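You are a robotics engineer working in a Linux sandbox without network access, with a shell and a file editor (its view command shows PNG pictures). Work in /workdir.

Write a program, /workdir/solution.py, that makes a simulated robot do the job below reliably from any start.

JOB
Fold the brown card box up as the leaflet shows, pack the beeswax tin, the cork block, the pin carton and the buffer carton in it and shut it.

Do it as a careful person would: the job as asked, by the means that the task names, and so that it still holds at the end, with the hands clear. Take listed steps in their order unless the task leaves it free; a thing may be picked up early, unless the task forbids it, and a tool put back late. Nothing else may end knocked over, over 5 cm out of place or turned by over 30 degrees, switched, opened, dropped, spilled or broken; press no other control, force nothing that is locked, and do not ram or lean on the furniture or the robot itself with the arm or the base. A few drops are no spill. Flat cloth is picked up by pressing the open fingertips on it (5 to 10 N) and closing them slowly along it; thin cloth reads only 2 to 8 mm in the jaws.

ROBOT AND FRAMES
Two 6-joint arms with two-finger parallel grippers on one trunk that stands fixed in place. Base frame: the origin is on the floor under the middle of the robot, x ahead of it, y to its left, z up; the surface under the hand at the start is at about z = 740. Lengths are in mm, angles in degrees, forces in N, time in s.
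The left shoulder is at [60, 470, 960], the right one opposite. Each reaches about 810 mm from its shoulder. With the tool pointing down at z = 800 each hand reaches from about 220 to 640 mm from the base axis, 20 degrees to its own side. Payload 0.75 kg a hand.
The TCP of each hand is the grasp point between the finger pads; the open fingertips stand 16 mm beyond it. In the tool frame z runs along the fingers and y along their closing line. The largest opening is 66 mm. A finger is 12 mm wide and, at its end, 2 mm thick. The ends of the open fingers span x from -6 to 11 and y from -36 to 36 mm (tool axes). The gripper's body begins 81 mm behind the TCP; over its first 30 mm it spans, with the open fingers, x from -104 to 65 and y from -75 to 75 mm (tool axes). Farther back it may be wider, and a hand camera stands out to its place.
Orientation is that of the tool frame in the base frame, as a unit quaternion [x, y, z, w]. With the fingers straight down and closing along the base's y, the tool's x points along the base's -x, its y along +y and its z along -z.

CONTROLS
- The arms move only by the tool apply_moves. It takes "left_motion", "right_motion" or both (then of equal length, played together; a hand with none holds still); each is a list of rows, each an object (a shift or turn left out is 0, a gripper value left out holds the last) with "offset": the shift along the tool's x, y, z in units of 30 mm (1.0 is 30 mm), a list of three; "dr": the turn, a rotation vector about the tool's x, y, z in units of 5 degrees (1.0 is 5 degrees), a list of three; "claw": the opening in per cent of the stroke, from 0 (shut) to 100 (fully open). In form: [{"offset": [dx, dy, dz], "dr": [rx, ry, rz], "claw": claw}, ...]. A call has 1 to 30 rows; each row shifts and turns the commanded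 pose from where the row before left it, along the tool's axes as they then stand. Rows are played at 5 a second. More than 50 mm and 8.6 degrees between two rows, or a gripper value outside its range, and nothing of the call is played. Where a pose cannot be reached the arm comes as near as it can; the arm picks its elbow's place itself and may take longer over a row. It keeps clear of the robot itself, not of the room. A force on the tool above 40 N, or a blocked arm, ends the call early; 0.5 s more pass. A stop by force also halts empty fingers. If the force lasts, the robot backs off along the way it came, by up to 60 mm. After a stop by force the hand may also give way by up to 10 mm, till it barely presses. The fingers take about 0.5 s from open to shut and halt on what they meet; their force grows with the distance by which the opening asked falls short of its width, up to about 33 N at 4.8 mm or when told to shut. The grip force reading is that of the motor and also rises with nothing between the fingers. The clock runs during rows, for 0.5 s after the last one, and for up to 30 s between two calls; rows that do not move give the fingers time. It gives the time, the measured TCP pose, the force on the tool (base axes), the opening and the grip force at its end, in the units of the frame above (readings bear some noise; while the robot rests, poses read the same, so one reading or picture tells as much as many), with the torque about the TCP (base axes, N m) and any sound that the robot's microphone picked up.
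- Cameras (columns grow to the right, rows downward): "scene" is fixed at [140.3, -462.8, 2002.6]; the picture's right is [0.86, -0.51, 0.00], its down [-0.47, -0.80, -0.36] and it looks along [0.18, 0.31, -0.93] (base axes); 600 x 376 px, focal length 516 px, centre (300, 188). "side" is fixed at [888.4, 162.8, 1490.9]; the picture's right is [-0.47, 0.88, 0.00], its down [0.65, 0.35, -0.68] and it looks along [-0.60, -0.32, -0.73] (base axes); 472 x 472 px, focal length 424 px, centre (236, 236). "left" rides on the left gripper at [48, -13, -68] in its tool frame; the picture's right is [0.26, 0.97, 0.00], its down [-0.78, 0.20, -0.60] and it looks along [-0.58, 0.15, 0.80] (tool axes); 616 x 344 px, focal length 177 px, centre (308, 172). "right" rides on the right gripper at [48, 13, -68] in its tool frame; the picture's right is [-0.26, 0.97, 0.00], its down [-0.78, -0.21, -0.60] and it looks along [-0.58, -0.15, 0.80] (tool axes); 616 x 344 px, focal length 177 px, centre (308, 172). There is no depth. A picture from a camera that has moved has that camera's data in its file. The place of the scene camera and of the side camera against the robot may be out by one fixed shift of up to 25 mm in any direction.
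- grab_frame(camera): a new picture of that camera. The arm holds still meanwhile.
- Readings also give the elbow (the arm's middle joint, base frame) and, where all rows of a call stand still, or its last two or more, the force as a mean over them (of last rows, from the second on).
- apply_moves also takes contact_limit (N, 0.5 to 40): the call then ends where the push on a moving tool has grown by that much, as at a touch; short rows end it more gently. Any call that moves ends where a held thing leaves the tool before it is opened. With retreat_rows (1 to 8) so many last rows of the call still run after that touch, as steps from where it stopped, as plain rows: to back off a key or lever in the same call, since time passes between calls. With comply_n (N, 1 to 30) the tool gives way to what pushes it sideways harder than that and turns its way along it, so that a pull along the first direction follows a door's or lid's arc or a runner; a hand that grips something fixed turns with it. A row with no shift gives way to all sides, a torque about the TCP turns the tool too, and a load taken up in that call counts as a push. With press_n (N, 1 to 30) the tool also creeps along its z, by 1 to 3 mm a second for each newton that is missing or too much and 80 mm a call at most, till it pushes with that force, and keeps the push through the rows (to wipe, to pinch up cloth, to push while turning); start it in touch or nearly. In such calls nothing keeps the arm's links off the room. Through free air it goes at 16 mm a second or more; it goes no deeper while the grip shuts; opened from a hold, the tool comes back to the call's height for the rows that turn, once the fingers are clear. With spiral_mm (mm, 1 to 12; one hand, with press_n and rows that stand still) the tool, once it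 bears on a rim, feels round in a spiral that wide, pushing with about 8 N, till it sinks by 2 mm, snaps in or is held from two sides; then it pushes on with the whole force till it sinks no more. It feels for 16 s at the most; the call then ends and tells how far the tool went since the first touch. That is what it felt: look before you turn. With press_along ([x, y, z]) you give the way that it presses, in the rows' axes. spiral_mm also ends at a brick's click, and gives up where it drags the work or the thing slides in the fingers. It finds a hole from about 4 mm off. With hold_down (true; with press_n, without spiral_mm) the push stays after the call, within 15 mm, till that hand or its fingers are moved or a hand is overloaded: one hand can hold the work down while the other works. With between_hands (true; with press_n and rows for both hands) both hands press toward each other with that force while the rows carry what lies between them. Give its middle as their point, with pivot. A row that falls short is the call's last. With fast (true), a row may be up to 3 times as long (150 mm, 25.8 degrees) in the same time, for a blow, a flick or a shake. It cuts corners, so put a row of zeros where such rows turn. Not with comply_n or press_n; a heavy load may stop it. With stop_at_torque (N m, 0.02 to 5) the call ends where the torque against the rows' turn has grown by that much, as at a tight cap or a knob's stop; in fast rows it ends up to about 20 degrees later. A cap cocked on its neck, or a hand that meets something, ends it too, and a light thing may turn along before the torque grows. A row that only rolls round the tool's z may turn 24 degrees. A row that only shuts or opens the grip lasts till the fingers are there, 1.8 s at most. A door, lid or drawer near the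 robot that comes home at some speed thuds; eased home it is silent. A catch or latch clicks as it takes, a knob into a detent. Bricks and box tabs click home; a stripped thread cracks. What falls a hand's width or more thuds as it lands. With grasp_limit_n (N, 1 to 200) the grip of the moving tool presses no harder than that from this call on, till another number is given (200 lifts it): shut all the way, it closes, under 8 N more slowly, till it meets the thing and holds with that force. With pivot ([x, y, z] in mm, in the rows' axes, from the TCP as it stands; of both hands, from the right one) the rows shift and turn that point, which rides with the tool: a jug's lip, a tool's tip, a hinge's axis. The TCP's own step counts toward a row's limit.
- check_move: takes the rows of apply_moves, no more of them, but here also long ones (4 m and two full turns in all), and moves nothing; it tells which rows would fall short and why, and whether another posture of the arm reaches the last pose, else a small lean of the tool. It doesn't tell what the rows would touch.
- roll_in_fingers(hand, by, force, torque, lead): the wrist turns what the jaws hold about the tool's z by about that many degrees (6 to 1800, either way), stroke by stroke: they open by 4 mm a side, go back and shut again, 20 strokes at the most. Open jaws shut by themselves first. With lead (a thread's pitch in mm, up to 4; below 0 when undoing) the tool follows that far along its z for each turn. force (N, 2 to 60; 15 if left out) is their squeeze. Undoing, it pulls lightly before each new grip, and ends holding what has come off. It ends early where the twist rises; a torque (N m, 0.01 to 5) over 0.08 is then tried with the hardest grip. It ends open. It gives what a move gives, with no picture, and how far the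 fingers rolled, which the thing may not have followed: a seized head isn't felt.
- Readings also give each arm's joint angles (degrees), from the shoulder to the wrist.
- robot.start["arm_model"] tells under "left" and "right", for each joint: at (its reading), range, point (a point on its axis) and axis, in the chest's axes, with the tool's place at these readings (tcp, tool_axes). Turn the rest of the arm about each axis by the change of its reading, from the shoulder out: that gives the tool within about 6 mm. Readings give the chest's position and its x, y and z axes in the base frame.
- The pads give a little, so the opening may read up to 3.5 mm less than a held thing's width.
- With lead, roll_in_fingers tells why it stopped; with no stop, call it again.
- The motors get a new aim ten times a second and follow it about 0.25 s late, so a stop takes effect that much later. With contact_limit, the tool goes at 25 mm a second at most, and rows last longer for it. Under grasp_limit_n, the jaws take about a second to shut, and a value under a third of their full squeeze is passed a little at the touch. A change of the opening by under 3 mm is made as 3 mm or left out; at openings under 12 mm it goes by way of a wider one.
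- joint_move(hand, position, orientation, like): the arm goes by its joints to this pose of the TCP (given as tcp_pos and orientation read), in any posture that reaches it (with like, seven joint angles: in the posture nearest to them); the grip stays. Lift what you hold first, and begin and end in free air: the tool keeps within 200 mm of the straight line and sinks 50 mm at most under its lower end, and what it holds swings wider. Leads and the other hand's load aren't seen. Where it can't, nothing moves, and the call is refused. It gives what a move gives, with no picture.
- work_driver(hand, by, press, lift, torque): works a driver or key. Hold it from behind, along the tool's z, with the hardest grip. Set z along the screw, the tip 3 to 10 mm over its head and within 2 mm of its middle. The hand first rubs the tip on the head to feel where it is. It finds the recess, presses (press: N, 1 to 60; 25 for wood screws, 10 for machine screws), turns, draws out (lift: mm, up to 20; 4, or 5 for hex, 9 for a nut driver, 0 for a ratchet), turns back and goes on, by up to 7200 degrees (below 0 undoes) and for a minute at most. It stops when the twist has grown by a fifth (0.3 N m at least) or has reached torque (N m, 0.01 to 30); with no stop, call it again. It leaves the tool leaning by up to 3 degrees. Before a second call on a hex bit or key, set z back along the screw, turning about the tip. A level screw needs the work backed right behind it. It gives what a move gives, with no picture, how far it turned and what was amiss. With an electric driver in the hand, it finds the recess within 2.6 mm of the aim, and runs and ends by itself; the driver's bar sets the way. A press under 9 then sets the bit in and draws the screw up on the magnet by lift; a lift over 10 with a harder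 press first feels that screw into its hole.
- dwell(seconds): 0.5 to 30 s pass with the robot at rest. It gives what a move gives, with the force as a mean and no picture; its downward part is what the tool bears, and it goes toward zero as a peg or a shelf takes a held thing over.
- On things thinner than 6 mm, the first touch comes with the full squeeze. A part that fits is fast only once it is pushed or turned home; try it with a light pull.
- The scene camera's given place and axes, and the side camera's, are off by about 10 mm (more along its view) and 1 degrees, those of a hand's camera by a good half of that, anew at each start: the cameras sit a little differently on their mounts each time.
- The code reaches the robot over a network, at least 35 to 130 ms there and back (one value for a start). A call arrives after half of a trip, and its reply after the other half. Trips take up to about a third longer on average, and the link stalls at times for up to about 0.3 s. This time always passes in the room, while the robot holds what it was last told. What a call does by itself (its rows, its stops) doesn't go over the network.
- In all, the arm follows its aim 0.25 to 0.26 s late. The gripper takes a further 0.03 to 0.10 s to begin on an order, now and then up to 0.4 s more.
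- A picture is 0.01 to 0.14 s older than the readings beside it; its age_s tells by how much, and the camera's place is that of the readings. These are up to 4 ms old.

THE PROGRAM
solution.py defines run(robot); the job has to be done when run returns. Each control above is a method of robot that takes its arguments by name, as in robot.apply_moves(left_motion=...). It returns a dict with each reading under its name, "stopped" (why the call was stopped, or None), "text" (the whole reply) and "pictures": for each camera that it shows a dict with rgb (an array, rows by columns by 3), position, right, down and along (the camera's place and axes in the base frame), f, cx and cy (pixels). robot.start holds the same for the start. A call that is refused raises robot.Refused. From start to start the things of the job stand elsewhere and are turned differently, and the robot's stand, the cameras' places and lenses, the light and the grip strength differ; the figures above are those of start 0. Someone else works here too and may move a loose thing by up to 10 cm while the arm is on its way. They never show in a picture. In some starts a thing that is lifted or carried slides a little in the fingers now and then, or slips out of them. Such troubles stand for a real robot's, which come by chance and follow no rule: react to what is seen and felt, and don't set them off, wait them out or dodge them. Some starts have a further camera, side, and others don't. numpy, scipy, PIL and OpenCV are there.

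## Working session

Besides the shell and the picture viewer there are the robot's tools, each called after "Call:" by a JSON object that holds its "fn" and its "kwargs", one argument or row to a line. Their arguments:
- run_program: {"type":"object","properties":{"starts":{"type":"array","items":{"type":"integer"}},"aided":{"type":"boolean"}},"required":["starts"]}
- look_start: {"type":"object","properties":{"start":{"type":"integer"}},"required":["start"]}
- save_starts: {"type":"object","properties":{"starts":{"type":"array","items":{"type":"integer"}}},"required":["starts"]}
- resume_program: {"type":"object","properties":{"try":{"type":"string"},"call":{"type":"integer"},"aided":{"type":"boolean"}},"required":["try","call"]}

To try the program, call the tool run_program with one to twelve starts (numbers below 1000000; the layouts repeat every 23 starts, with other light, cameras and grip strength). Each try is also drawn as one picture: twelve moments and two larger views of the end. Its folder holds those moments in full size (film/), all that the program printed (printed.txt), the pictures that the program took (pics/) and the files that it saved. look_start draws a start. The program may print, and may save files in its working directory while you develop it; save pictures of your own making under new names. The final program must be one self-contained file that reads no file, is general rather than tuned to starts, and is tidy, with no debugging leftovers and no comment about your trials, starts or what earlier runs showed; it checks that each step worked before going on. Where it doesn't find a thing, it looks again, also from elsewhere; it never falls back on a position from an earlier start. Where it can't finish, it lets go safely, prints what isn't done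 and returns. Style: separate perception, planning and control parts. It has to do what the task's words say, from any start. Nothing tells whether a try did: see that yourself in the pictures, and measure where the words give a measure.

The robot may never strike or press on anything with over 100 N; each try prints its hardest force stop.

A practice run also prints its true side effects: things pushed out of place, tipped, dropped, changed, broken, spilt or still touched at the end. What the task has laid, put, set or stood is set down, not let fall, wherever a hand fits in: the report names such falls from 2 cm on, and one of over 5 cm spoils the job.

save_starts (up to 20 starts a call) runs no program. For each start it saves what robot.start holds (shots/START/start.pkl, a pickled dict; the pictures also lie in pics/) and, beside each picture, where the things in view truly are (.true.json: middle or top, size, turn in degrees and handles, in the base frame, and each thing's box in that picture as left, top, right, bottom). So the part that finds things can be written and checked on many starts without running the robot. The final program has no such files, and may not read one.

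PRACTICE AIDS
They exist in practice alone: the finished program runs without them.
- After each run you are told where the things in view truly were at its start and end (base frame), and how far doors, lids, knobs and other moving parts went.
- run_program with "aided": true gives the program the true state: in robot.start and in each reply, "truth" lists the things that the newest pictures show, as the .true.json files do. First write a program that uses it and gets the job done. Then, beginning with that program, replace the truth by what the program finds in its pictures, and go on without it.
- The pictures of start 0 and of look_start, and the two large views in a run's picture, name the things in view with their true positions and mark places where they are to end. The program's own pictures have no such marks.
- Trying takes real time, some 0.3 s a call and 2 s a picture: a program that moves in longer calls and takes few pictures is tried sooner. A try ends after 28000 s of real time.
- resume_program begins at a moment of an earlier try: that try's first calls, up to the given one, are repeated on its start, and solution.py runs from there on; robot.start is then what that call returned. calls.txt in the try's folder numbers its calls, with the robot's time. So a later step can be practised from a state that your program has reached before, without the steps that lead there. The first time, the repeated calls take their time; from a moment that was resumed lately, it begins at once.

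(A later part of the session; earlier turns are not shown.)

```bash
cd /workdir && ./L 082 16 21
```

```text
== 16 pack the beeswax tin @ 311 t=947 real=0 
#312 approach:37 L(-12.1,67.7,75.8) e(0.9,1.7,-2.2) P(0,-1,-1) R(-12.4,-66.3,76.0) e(0.6,-0.3,-2.0) P(0,0,-2)  | box=276,-23,-2 LS=90 RS=90 LFE=90 RFE=90 LBE=88 RBE=88 FW=89 WT=88 IW=91 BW=43 FLAP=61 LW=103 RW=103 beeswax=427,248,758/y-124 cork=358,295,758/y-116 pin=462,-275,758/y-110 buffer=381,-254,758/y-99 
  gl 103 0.65 267 base (277,-21,-2) off(1.0,1.5,-0.4) LBE=87(-0) RBE=89(+1) BW=43(+1) FLAP=61(+0) LW=103(-0) RW=104(+1) 
#315 slide:120 L(-13.8,65.5,18.5) e(-0.8,-0.5,1.5) P(-1,1,-2) R(-13.5,-65.9,17.9) e(-0.5,0.1,0.9) P(0,-1,-2)  |  
#316 slide:121 L(-15.4,68.1,2.5) e(-2.4,2.1,-0.5) P(1,-4,-12) R(-15.1,-68.3,1.6) e(-2.1,-2.3,-1.4) P(2,5,-12)  |  
#317 slide:122 L(55.7,71.9,3.3) e(2.2,1.7,0.3) P(5,-3,-8) R(56.3,-62.3,2.2) e(1.9,-0.5,-0.8) P(7,4,-10)  | box=344,-22,-2 
#318 lift:33 L(53.0,69.1,88.6) e(-0.4,-1.0,-1.4) P(0,0,2) R(54.5,-61.1,90.1) e(0.1,0.7,0.1) P(0,0,3)  |  
  FIT 101 0.61 286 base (346,-20,-2) off(1.7,2.5,-0.2) LBE=88(+1) RBE=90(+2) BW=44(+0) FLAP=58(-3) LW=104(+1) RW=104(+1) 
#322 locate:224 L(-28.9,307.9,220.4) e(-1.2,-0.8,0.4) P(-2,3,1)  |  
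  fit 3 0.55 10 base (346,-20,-2) off(1.6,2.5,-0.2)  beeswax 0.55/10 (2.1,1.9,-56.0,0.1)
#324 pick_up:72 L(66.2,276.0,44.8) e(1.2,-0.8,-0.4) P(-1,0,-1)  |  
  fit 7 0.76 14 base (346,-19,-2) off(1.6,2.6,-0.2)  beeswax 0.76/14 (3.2,0.5,-56.0,-1.2)
#326 pick_up:80 L(77.2,270.1,14.0) e(1.3,0.1,0.1) P(2,-2,-2)  |  
#327 take_hold:55 L(78.3,268.3,14.0) e(2.4,-1.7,0.1) P(1,0,-2) w49.2  | beeswax=428,248,758/y-124 
#328 carry:98 L(75.7,269.7,58.3) e(-0.2,-0.3,0.3) P(0,1,2) w49.2  | beeswax=425,249,802/y-125 
#329 carry:98 L(4.5,63.8,56.4) e(1.4,2.3,-1.6) P(2,-3,1) w49.2  | beeswax=352,50,802/y174 
#330 carry:98 L(4.5,62.6,37.1) e(1.4,1.1,0.1) P(0,1,-1) w49.2  | beeswax=352,49,782/y174 
  fit 69 0.55 237 base (346,-19,-2) off(2.1,2.7,-0.3)  beeswax 0.71/24 (1.2,-1.0,-86.2,-2.3)
#332 carry:98 L(0.9,58.4,8.0) e(-1.6,0.0,-1.4) P(1,-1,-0) w49.2  | beeswax=349,45,753/y174 
#333 let_go:65 L(1.2,56.7,40.3) e(-1.4,-1.7,1.0) P(0,0,2) w57.4  | beeswax=348,45,752/y174 
#334 pack:115 L(-0.1,57.4,79.2) e(-2.7,-1.1,0.2) P(0,0,2)  |  
  fit 87 0.62 237 base (346,-20,-2) off(2.2,2.3,-0.3)  beeswax 0.62/23 (2.1,0.7,-86.3,-2.1)
#336 lift:33 L(0.4,57.0,119.5) e(-2.1,-1.7,-0.5) P(1,0,2)  |  
  FIT 103 0.62 283 base (346,-20,-2) off(1.7,2.1,-0.3) LBE=88(+1) RBE=89(+2) BW=44(+0) FLAP=57(-4) LW=105(+1) RW=104(+1) 
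== 17 pack the cork block @ 339 t=988 real=25 
#340 locate:224 L(-29.1,308.1,221.2) e(-1.2,-1.0,1.2) P(-4,2,-0)  |  
  fit 5 0.64 14 base (346,-20,-2) off(1.7,2.2,-0.3)  cork 0.64/14 (0.1,0.7,-1.8,0.3)
#342 pick_up:72 L(6.0,323.5,45.9) e(2.1,-0.4,0.5) P(0,0,-1)  |  
  fit 6 0.62 18 base (346,-20,-2) off(1.7,2.2,-0.3)  cork 0.62/18 (0.1,1.6,-0.5,-0.1)
#344 pick_up:80 L(0.2,314.9,14.3) e(1.1,0.1,-0.7) P(-1,1,-2)  |  
#345 take_hold:55 L(-1.0,314.5,12.8) e(-0.1,-0.4,-2.1) P(0,0,-2) w35.0  |  
#346 carry:98 L(-1.1,313.8,56.7) e(-0.2,-1.0,-1.3) P(0,0,3) w35.0  | cork=358,294,802/y-116 
#347 carry:98 L(-11.9,-0.2,54.7) e(-1.9,0.3,-3.3) P(2,-4,-1) w35.0  | cork=333,-19,801/y-92 
#348 carry:98 L(-12.4,-1.0,36.5) e(-2.4,-0.5,-0.5) P(-1,0,-1) w35.0  | cork=332,-20,783/y-92/t1 
  fit 29 0.60 85 base (346,-19,-2) off(2.2,3.1,-0.3)  cork 0.64/23 (1.6,0.2,-0.0,-2.6)
#350 carry:98 L(-9.3,3.5,5.8) e(0.9,2.5,-2.3) P(1,-1,-3) w35.0  | cork=336,-15,752/y-92 
#351 let_go:65 L(-7.9,1.1,38.7) e(2.3,0.0,0.6) P(0,0,2) w42.0  | cork=335,-15,752/y-92 
#352 pack:115 L(-7.1,0.5,79.1) e(3.1,-0.5,0.1) P(0,1,2)  |  
  fit 46 0.63 124 base (346,-19,-2) off(2.0,2.7,-0.3)  cork 0.63/23 (1.4,1.5,-0.4,-2.1)
#354 lift:33 L(-7.5,1.2,119.0) e(2.7,-0.2,-1.0) P(-1,0,3)  |  
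  FIT 101 0.61 283 base (346,-20,-2) off(1.6,2.3,-0.2) LBE=88(+1) RBE=90(+2) BW=45(+1) FLAP=58(-3) LW=105(+2) RW=104(+1) 
== 18 pack the pin carton @ 357 t=1021 real=44 
#358 locate:224 R(-7.4,-269.5,219.5) e(-2.1,1.2,-0.5) P(-3,-2,-0)  |  
  fit 5 0.63 14 base (346,-20,-2) off(1.6,2.2,-0.2)  pin 0.63/14 (1.3,1.6,-0.4,0.4)
#360 pick_up:72 R(124.2,-258.9,43.3) e(-0.3,-1.4,-2.2) P(0,-1,-1)  | pin=433,-267,758/y-112 
  fit 7 0.72 15 base (346,-20,-2) off(1.5,2.2,-0.2)  pin 0.72/15 (1.3,2.7,-0.3,0.5)
#362 pick_up:72 R(94.5,-251.0,46.6) e(-0.5,-1.7,1.0) P(-1,0,-2)  |  
  fit 10 0.71 23 base (346,-20,-2) off(1.5,2.2,-0.2)  pin 0.71/23 (2.4,3.6,-0.3,-0.1)
#364 pick_up:80 R(105.1,-239.9,16.1) e(5.3,-1.8,1.2) P(2,3,-5)  | pin=431,-266,758/y-112 buffer=386,-250,769/y-107/t60 
#365 take_hold:55 R(102.7,-235.5,14.5) e(2.9,2.6,-0.3) P(0,0,-1) w35.0  | pin=434,-266,758/y-112 buffer=369,-245,758/y-107 
#366 carry:98 R(99.5,-235.8,57.4) e(-0.3,2.2,-0.6) P(0,0,3) w35.0  | pin=431,-267,801/y-112 
#367 carry:98 R(32.7,-5.4,55.2) e(-2.3,-1.4,-2.8) P(2,4,-1) w35.0  | pin=376,-34,801/y-92/t1 
#368 carry:98 R(35.3,-3.2,36.7) e(0.3,0.8,-0.3) P(-2,-1,-0) w35.0  | pin=379,-32,783/y-92 
  fit 43 0.58 135 base (346,-20,-2) off(1.9,1.5,-0.1)  pin 0.66/36 (1.2,2.9,0.2,-1.7)
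#370 carry:98 R(35.8,-0.4,8.3) e(0.5,0.9,0.9) P(-1,0,-0) w35.0  | pin=380,-30,754/y-92 
#371 let_go:65 R(35.6,-1.0,39.4) e(0.4,0.2,2.0) P(-1,0,2) w42.0  | cork=332,-14,752/y-95 pin=379,-30,752/y-92 
#372 pack:115 R(35.0,-0.3,81.5) e(-0.3,1.0,2.5) P(0,-2,2)  |  
  fit 55 0.61 155 base (346,-21,-2) off(2.0,1.0,-0.0)  pin 0.69/40 (1.3,2.3,0.1,-1.1)
#374 lift:33 R(34.6,0.5,121.2) e(-0.6,1.3,1.2) P(0,1,2)  |  
  FIT 100 0.61 280 base (345,-20,-2) off(1.5,2.0,-0.2) LBE=88(+1) RBE=90(+2) BW=45(+1) FLAP=58(-3) LW=103(-0) RW=104(+1) 
== 19 pack the buffer carton @ 377 t=1053 real=62 
#378 locate:224 R(-5.8,-269.8,220.3) e(-0.6,0.6,0.3) P(-3,-2,-1)  |  
  fit 9 0.65 22 base (345,-20,-2) off(1.5,2.0,-0.2)  buffer 0.65/22 (1.6,3.0,-1.0,0.1)
#380 pick_up:72 R(32.1,-228.9,45.2) e(1.0,0.6,-0.0) P(-1,0,-1)  |  
  fit 11 0.74 23 base (345,-20,-2) off(1.4,1.9,-0.2)  buffer 0.74/23 (3.0,3.9,0.8,-0.1)
#382 pick_up:80 R(36.1,-218.6,14.4) e(0.6,-0.7,-0.4) P(1,3,-2)  |  
#383 take_hold:55 R(37.6,-217.6,14.7) e(2.1,0.3,-0.2) P(2,2,-1) w34.6  | buffer=371,-245,758/y-107 
#384 carry:98 R(35.0,-217.8,57.6) e(-0.5,0.2,-0.4) P(1,0,3) w34.6  | buffer=369,-245,801/y-106 
#385 carry:98 R(-11.9,-62.6,56.1) e(-1.9,-2.1,-1.9) P(2,3,-0) w34.6  | buffer=329,-88,801/y-92/t1 
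#386 carry:98 R(-9.2,-60.7,36.3) e(0.8,-0.2,-0.7) P(-1,0,-2) w34.6  | buffer=332,-86,781/y-93 
  fit 64 0.56 214 base (346,-21,-2) off(2.0,1.2,-0.4)  buffer 0.70/12 (1.4,2.7,1.1,-1.8)
#388 carry:98 R(-10.2,-60.1,7.3) e(-0.7,-0.6,-1.8) P(-1,0,-1) w34.6  | buffer=331,-86,752/y-93 
#389 let_go:65 R(-9.1,-57.5,40.1) e(0.5,2.1,1.0) P(0,0,3) w41.5  |  
#390 pack:115 R(-10.6,-58.7,79.4) e(-1.0,0.9,0.4) P(0,1,3)  |  
  fit 90 0.62 248 base (346,-20,-2) off(1.9,2.1,-0.5)  buffer 0.76/28 (1.3,1.8,0.4,-0.1)
#392 lift:33 R(-10.5,-59.9,119.7) e(-1.1,0.5,-0.3) P(-1,1,2)  |  
  FIT 101 0.62 279 base (345,-20,-2) off(1.4,2.2,-0.2) LBE=88(+1) RBE=89(+1) BW=45(+1) FLAP=58(-3) LW=104(+0) RW=105(+1) 
== 20 shut the lid @ 395 t=1081 real=80 
#396 approach:37 L(-20.5,105.6,106.4) e(-1.5,-0.9,-0.6) P(-1,1,-2) w25.9 R(207.5,-44.1,163.2) e(-0.8,1.8,-2.3) P(5,4,1)  |  
  gl 47 0.51 184 base (346,-20,-2) off(1.6,1.7,-0.3) LBE=89(+1) RBE=89(+1) BW=46(+1) FLAP=57(-4) LW=103(-0) RW=103(-0) 
#399 pinch:50 L(-8.1,106.4,69.3) e(0.2,-0.6,0.3) P(1,-3,-1) w25.9  |  
#400 pinch:51 L(3.9,106.0,27.3) e(-0.7,-1.0,0.3) P(2,-3,-1) w25.9  |  
#401 take_hold:55 L(4.4,104.9,26.9) e(-0.2,-2.1,-0.1) P(2,-3,-4) w2.2  | box=345,-24,-2 beeswax=348,44,752/y174 cork=332,-16,752/y-95 pin=380,-31,752/y-92 buffer=331,-88,752/y-93 
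#402 swing_lid:42 R(217.2,-44.5,101.8) e(-1.1,1.4,1.3) P(-2,-2,-4)  | box=344,-24,-2 BW=40 FLAP=72 pin=379,-31,752/y-92 
#403 swing_lid:43 R(33.4,-48.2,146.4) e(-1.1,-0.7,2.0) P(0,-1,-6)  | box=343,-24,-3 LBE=90 BW=91 LID=24 FLAP=63 beeswax=348,43,752/y173 cork=330,-16,752/y-96 pin=378,-32,752/y-93 buffer=328,-88,752/y-94 
#404 let_go:65 L(-24.1,107.0,63.3) e(-0.7,-0.0,0.3) P(-2,4,2) w24.0  | RBE=90 beeswax=348,44,752/y173 
#405 swing_lid:45 L(-46.2,224.4,77.3) e(-0.9,-2.5,0.3) P(-1,3,3) w24.0  |  
#406 swing_lid:46 R(-16.5,-47.3,96.8) e(-2.2,0.2,-2.2) P(-1,-2,-3)  | box=346,-23,-3 LID=62 FLAP=61 beeswax=350,44,752/y174 cork=333,-15,752/y-96 pin=381,-31,752/y-93 buffer=331,-87,752/y-93 
#407 take_over:51 L(8.7,144.1,119.6) e(-1.7,2.1,-2.8) P(4,-2,0)  | box=346,-24,-3 cork=333,-16,752/y-95 pin=380,-32,752/y-93 buffer=331,-88,752/y-93 
  gl 48 0.62 135 base (345,-23,-3) off(-0.6,0.9,0.4) LBE=89(-1) RBE=89(-1) BW=89(-1) LID=65(+2) FLAP=60(-1) LW=102(-2) RW=103(-0) 
#410 take_over:54 L(9.2,10.9,101.8) e(-1.3,-1.1,-2.6) P(3,-3,-1)  |  
#411 take_over:54 L(9.5,12.0,90.4) e(-1.0,-0.0,0.0) P(-1,0,-2)  |  
#412 take_over:54 L(9.5,12.3,80.4) e(-1.0,0.3,-1.0) P(0,0,-1)  |  
#413 take_over:54 L(9.9,11.8,75.3) e(-0.5,-0.2,-0.1) P(0,0,-2)  |  
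#414 take_over:55 L(9.5,12.8,71.5) e(-1.0,0.8,-0.9) P(2,-1,-4)  | LID=65 
#415 take_over:57 R(-63.2,-44.5,131.3) e(0.7,0.3,0.0) P(0,-4,2)  | LID=67 
#416 take_over:58 R(-93.9,-6.7,98.7) e(-0.5,-1.1,-0.1) P(1,4,0)  |  
#417 tuck_flap:63 R(-87.4,-5.6,55.1) e(-0.0,0.1,1.4) P(0,-1,-1)  |  
#418 tuck_flap:65 L(11.3,13.9,72.2) e(0.9,1.9,-0.1) P(-1,-1,-6) R(-59.0,-5.7,48.9) e(-3.6,-0.1,-4.8) P(5,3,1)  | box=346,-23,-2 BW=89 FLAP=87 cork=333,-15,752/y-95 buffer=332,-87,752/y-93 
#419 tuck_flap:67 L(13.3,15.1,63.4) e(7.7,3.1,3.2) P(-7,0,-14)  | box=347,-23,-2 BW=85 LID=77 FLAP=84 beeswax=350,44,752/y175 cork=334,-16,752/y-95 buffer=334,-88,752/y-92 
#420 tuck_flap:68 L(13.2,15.0,63.8) e(7.6,3.0,3.6) P(-1,0,-3) R(-85.7,-4.8,60.2) e(1.6,0.8,-0.5) P(-1,-4,2)  |  
  gl 29 0.61 90 base (348,-22,-1) off(1.2,1.4,0.6) LBE=89(-0) RBE=89(-1) BW=86(+1) LID=76(-1) FLAP=85(+2) LW=102(-1) RW=103(-0) 
#423 shut:80 L(8.1,12.8,55.2) e(4.6,0.8,8.0) P(1,-4,-20)  | LID=85 FLAP=54 RW=105 buffer=335,-87,754/y-92/t9 
#424 shut:83 R(-91.3,-131.8,81.5) e(2.1,3.8,0.7) P(-1,-2,1)  | BW=87 LID=89 FLAP=27 buffer=334,-85,752/y-92 
#425 shut:84 L(5.6,137.1,123.6) e(2.1,0.1,1.4) P(-3,2,2)  | box=339,-6,1 LBE=88 BW=52 LID=48 FLAP=48 RW=103 beeswax=340,59,752/y177 cork=326,0,752/y-92 buffer=330,-69,752/y-88 
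#426 hover:108 L(18.3,140.6,177.1) e(1.8,0.1,2.1) P(-1,0,1) R(18.6,-138.5,168.0) e(-4.8,1.0,-7.0) P(4,3,-0) w63.4  | RBE=88 
#428 hand_shot:115 pic left | pin=375,-12,752/y-88 
  FIT 95 0.63 267 base (340,-5,1) off(1.1,1.3,-0.2) LBE=88(+0) RBE=84(-4) BW=53(+1) LID=47(-1) FLAP=49(+1) LW=100(-2) RW=102(-1) 
#430 approach:37 L(-18.4,108.1,106.5) e(0.6,1.6,-0.5) P(0,1,-2) w27.4 R(186.9,-47.0,179.1) e(0.1,-0.9,-1.8) P(4,5,-0)  |  
  gl 31 0.56 104 base (340,-5,1) off(0.9,1.1,-0.3) LBE=88(+0) RBE=84(-4) BW=53(+1) LID=47(-1) FLAP=49(+1) LW=103(-0) RW=102(-1) 
#433 pinch:50 L(-7.8,106.1,70.2) e(0.0,-0.6,1.2) P(0,1,-2) w27.4  |  
#434 pinch:51 L(4.7,108.6,26.0) e(-0.5,1.8,-1.0) P(1,-4,-2) w27.4  |  
#435 take_hold:55 L(5.4,106.6,25.3) e(0.2,-0.1,-1.7) P(1,-2,-2) w2.2  | box=339,-7,1 cork=326,-1,752/y-92 pin=375,-13,752/y-88 
#436 swing_lid:42 R(196.6,-45.3,115.6) e(-0.3,0.8,-0.4) P(0,0,-1)  |  
#437 swing_lid:43 R(32.3,-47.8,141.1) e(-2.1,-0.3,-3.4) P(-2,-5,2)  | BW=63 LID=58 FLAP=51 cork=327,-1,752/y-92 pin=376,-13,752/y-88 
#438 let_go:65 L(-20.7,107.7,61.5) e(2.1,1.0,-1.5) P(-2,4,3) w24.0  |  
#439 swing_lid:45 L(-44.1,225.0,77.5) e(0.7,-1.8,0.5) P(0,2,2) w24.0  |  
#440 swing_lid:46 R(9.7,-49.3,129.3) e(23.9,-1.8,30.2) P(-2,6,-27)  | box=337,-7,0 RS=92 RBE=101 BW=68 LID=65 RW=112 beeswax=339,58,752/y176 cork=325,-1,752/y-92 pin=374,-14,752/y-89 buffer=327,-70,752/y-89 
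#441 take_over:51 L(8.9,143.9,119.4) e(-1.6,1.9,-2.9) P(3,0,-1)  | box=338,-5,0 LS=92 RBE=113 LID=68 LW=121 RW=130 beeswax=340,61,752/y177 cork=326,1,752/y-92 pin=375,-11,752/y-89 buffer=328,-67,752/y-89 
#442 hand_shot:115 pic left | LBE=92 
  gl 13 0.41 97 base (340,-4,1) off(2.4,1.0,1.4) LBE=88(-4) RBE=84(-29) BW=91(+23) LID=62(-6) FLAP=46(-6) LW=102(-20) RW=102(-29) 
#444 take_over:54 L(7.8,13.3,102.9) e(-2.7,1.3,-1.5) P(3,-2,-1)  | box=340,-3,1 LBE=89 BW=77 LID=75 LW=144 RW=147 beeswax=342,63,752/y177 cork=328,3,752/y-92 pin=377,-9,752/y-88 buffer=331,-66,752/y-89 
#445 take_over:54 L(10.1,12.0,89.1) e(-0.4,0.0,-1.3) P(0,0,-2)  |  
#446 take_over:54 L(9.9,12.3,80.6) e(-0.6,0.3,-0.8) P(1,-1,-2)  |  
#447 take_over:54 L(11.5,10.5,78.4) e(1.0,-1.5,3.0) P(-1,-1,-4)  | box=341,-3,1 beeswax=342,62,752/y177 pin=377,-10,752/y-89 
#448 take_over:55 L(10.5,10.2,74.8) e(0.0,-1.8,2.5) P(1,1,-5)  | LID=78 LW=148 RW=152 beeswax=342,63,752/y177 
#449 take_over:57 R(-64.1,-47.6,132.6) e(1.4,0.8,2.0) P(-2,-4,2)  | BW=79 LW=150 pin=377,-9,752/y-89 
#450 take_over:58 R(-91.1,-5.1,100.5) e(2.3,0.5,1.8) P(1,3,-0)  | RW=154 
#451 tuck_flap:63 R(-87.6,-3.9,53.3) e(-0.2,1.7,-0.5) P(1,2,-1)  |  
#452 tuck_flap:65 L(10.6,12.4,72.0) e(0.2,0.4,-0.4) P(-2,0,-8) R(-62.6,-7.1,48.8) e(-7.3,-1.5,-4.9) P(7,6,3)  | box=342,-1,1 FLAP=63 beeswax=342,65,752/y178 cork=329,4,752/y-91 pin=379,-7,752/y-88 buffer=333,-64,752/y-88 
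#453 tuck_flap:67 L(13.3,12.3,66.0) e(7.8,0.3,5.8) P(-4,-1,-15)  | box=347,-1,3 LID=83 FLAP=50 LW=157 RW=160 beeswax=345,64,752/y179 cork=333,4,752/y-90 pin=384,-6,752/y-86 buffer=339,-65,752/y-86 
#454 tuck_flap:68 L(12.2,12.8,63.7) e(6.6,0.8,3.5) P(-1,0,-2) R(-87.1,-6.6,62.0) e(0.2,-0.9,1.3) P(-2,-4,2)  | LID=85 FLAP=48 LW=160 RW=162 beeswax=345,65,752/y179 cork=334,4,752/y-90 buffer=339,-64,752/y-86 
#456 hand_shot:115 pic right | RBE=109 
  gl 22 0.53 96 base (347,1,3) off(-0.0,1.8,0.3) LBE=87(-2) RBE=84(-25) BW=81(+2) LID=83(-2) FLAP=51(+3) LW=102(-58) RW=102(-60) 
#457 shut:82 L(14.0,10.6,77.2) e(2.0,-1.4,2.2) P(-2,3,-4) R(-95.8,-5.5,62.5) e(-0.5,0.1,1.7) P(-1,-2,1)  | box=346,0,3 LBE=94 RBE=113 LID=72 LW=138 RW=146 beeswax=345,66,752/y179 cork=333,5,752/y-90 buffer=339,-63,752/y-86 
#458 tuck_flap:63 R(-86.5,-7.2,53.8) e(0.9,-1.5,0.0) P(2,3,-1)  | RW=148 
#459 tuck_flap:65 L(13.5,12.8,75.1) e(1.5,0.8,0.1) P(-3,1,-6) R(-61.7,-4.7,51.1) e(-6.4,0.9,-2.6) P(7,5,2)  | box=347,1,4 LBE=92 BW=81 FLAP=69 beeswax=345,67,752/y-180 cork=334,6,752/y-89 buffer=341,-62,752/y-85 
#460 tuck_flap:67 L(14.9,11.3,68.7) e(9.3,-0.7,8.5) P(-3,-1,-18)  | box=351,0,6 LBE=89 RBE=109 LID=78 FLAP=63 LW=148 RW=155 beeswax=347,66,752/y-178 cork=338,4,752/y-87 buffer=347,-64,752/y-84 
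#461 tuck_flap:68 L(13.6,11.1,66.3) e(8.1,-0.9,6.1) P(-1,1,-3) R(-87.5,-5.5,61.8) e(-0.2,0.1,1.1) P(-2,-4,2)  | box=352,0,6 LID=80 FLAP=52 LW=152 RW=158 buffer=348,-64,752/y-84 
  gl 15 0.46 85 base (352,2,6) off(-0.0,1.7,0.1) LBE=87(-2) RBE=84(-24) BW=83(+2) LID=78(-2) FLAP=95(+42) LW=103(-50) RW=102(-56) 
#464 shut:80 L(4.3,10.1,50.5) e(0.8,-1.9,3.3) P(1,-3,-19)  | RBE=107 BW=84 LID=92 FLAP=22 LW=170 RW=172 
#465 shut:83 R(-91.3,-133.5,82.0) e(2.0,2.1,1.2) P(-2,-3,2)  | cork=339,4,752/y-87 
#466 shut:84 L(6.1,135.6,121.5) e(2.6,-1.4,-0.7) P(-3,2,2)  | box=334,19,9 BW=52 LID=53 FLAP=41 LW=104 RW=104 beeswax=327,83,752/y-175 cork=321,22,752/y-84 buffer=334,-45,752/y-80 
#467 hover:108 L(36.0,137.5,176.9) e(1.2,0.4,1.9) P(0,0,1) R(3.3,-140.8,174.3) e(-1.6,0.6,-0.7) P(3,2,1)  | RBE=88 
#468 hand_shot:115 pic left | pin=373,17,752/y-80 
  FIT 73 0.60 252 base (335,21,9) off(1.1,2.3,-0.0) LBE=84(-4) RBE=88(-0) BW=54(+1) LID=52(-1) FLAP=45(+4) LW=102(-2) RW=101(-3) 
#470 approach:37 L(-20.4,106.6,104.9) e(-1.4,0.1,-2.1) P(0,0,-2) w25.9 R(186.7,-45.3,181.9) e(1.8,0.8,-0.4) P(2,2,-1)  |  
  gl 32 0.58 105 base (335,21,9) off(1.4,1.9,0.1) LBE=85(-3) RBE=88(+0) BW=54(+2) LID=51(-2) FLAP=44(+3) LW=103(-0) RW=101(-2) 
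#473 pinch:50 L(-8.6,106.8,67.8) e(-0.6,-0.2,-1.2) P(1,1,-2) w25.9  |  
#474 pinch:51 L(4.8,107.1,27.5) e(-0.2,0.0,0.5) P(0,-2,-2) w25.9  |  
#475 take_hold:55 L(6.6,105.7,27.2) e(1.6,-1.3,0.2) P(0,-2,-2) w2.2  | box=335,18,9 beeswax=328,82,752/y-175 cork=322,21,752/y-84 pin=375,16,752/y-80 buffer=336,-46,752/y-80 
#476 swing_lid:42 R(191.9,-46.6,116.9) e(-3.0,-0.5,-0.4) P(-2,0,-0)  |  
#477 swing_lid:43 R(32.9,-48.1,141.1) e(-1.5,-0.6,-3.3) P(-3,-5,2)  | LS=90 BW=60 LID=61 FLAP=45 buffer=335,-46,752/y-80 
#478 let_go:65 L(-22.0,106.6,63.8) e(1.0,-0.4,0.8) P(0,3,2) w24.0  | pin=375,15,752/y-80 
#479 swing_lid:45 L(-44.6,225.2,76.7) e(0.4,-1.8,-0.3) P(0,3,3) w24.0  |  
#480 swing_lid:46 R(11.4,-49.9,131.3) e(25.6,-2.4,32.3) P(-6,1,-25)  | box=334,17,9 RBE=102 BW=66 LID=65 RW=107 beeswax=327,81,752/y-176 cork=321,20,752/y-85 pin=373,14,752/y-80 buffer=333,-47,752/y-81 
#481 take_over:51 L(8.6,141.8,123.3) e(-1.8,-0.2,0.9) P(3,-2,-1)  | box=334,18,9 LS=92 RBE=117 LID=67 LW=114 RW=124 beeswax=327,82,752/y-176 cork=321,21,752/y-85 pin=373,16,752/y-80 buffer=334,-46,752/y-80 
#482 hand_shot:115 pic left | LBE=91 
#483 hand_shot:115 pic right | pin=374,16,752/y-80 
  PRINT Interrupted: the box is not where it was
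#484 let_go:65 L(16.2,151.3,134.8) e(-0.1,-1.2,0.8) P(0,0,2)  | box=334,19,9 LW=121 RW=128 beeswax=328,83,752/y-176 cork=321,22,752/y-85 pin=374,17,752/y-80 buffer=334,-45,752/y-80 
#485 lift:33 L(17.1,152.3,151.4) e(0.8,-0.2,1.4) P(0,0,2)  | box=334,20,9 BW=74 LID=70 LW=127 RW=133 beeswax=328,84,752/y-176 cork=322,23,752/y-85 buffer=335,-44,752/y-80 
#486 let_go:65 R(-32.9,-48.8,116.0) e(3.0,1.5,2.5) P(-2,-5,2)  | box=316,11,2 LID=68 LW=124 beeswax=317,75,752/y178 cork=304,15,752/y-91 pin=356,4,752/y-87 buffer=309,-53,752/y-87 
#487 lift:33 R(-34.0,-50.5,152.2) e(1.8,-0.2,2.2) P(0,0,2)  | box=315,11,2 RBE=88 LID=54 LW=104 RW=104 beeswax=317,75,752/y177 cork=303,15,752/y-91 pin=355,3,752/y-87 buffer=308,-53,752/y-87 
#488 hover:108 L(44.3,134.1,177.6) e(2.5,-1.0,2.6) P(-1,2,1) R(-7.7,-151.7,143.8) e(-5.3,-10.3,-31.2) P(-1,-2,2) w47.5  | LBE=88 BW=53 
  FIT 80 0.61 242 base (316,13,2) off(1.3,1.8,-0.2) LBE=84(-5) RBE=80(-8) BW=52(-1) LID=55(+1) FLAP=44(-1) LW=102(-1) RW=103(-1) 
== FAILED could not shut the lid
```

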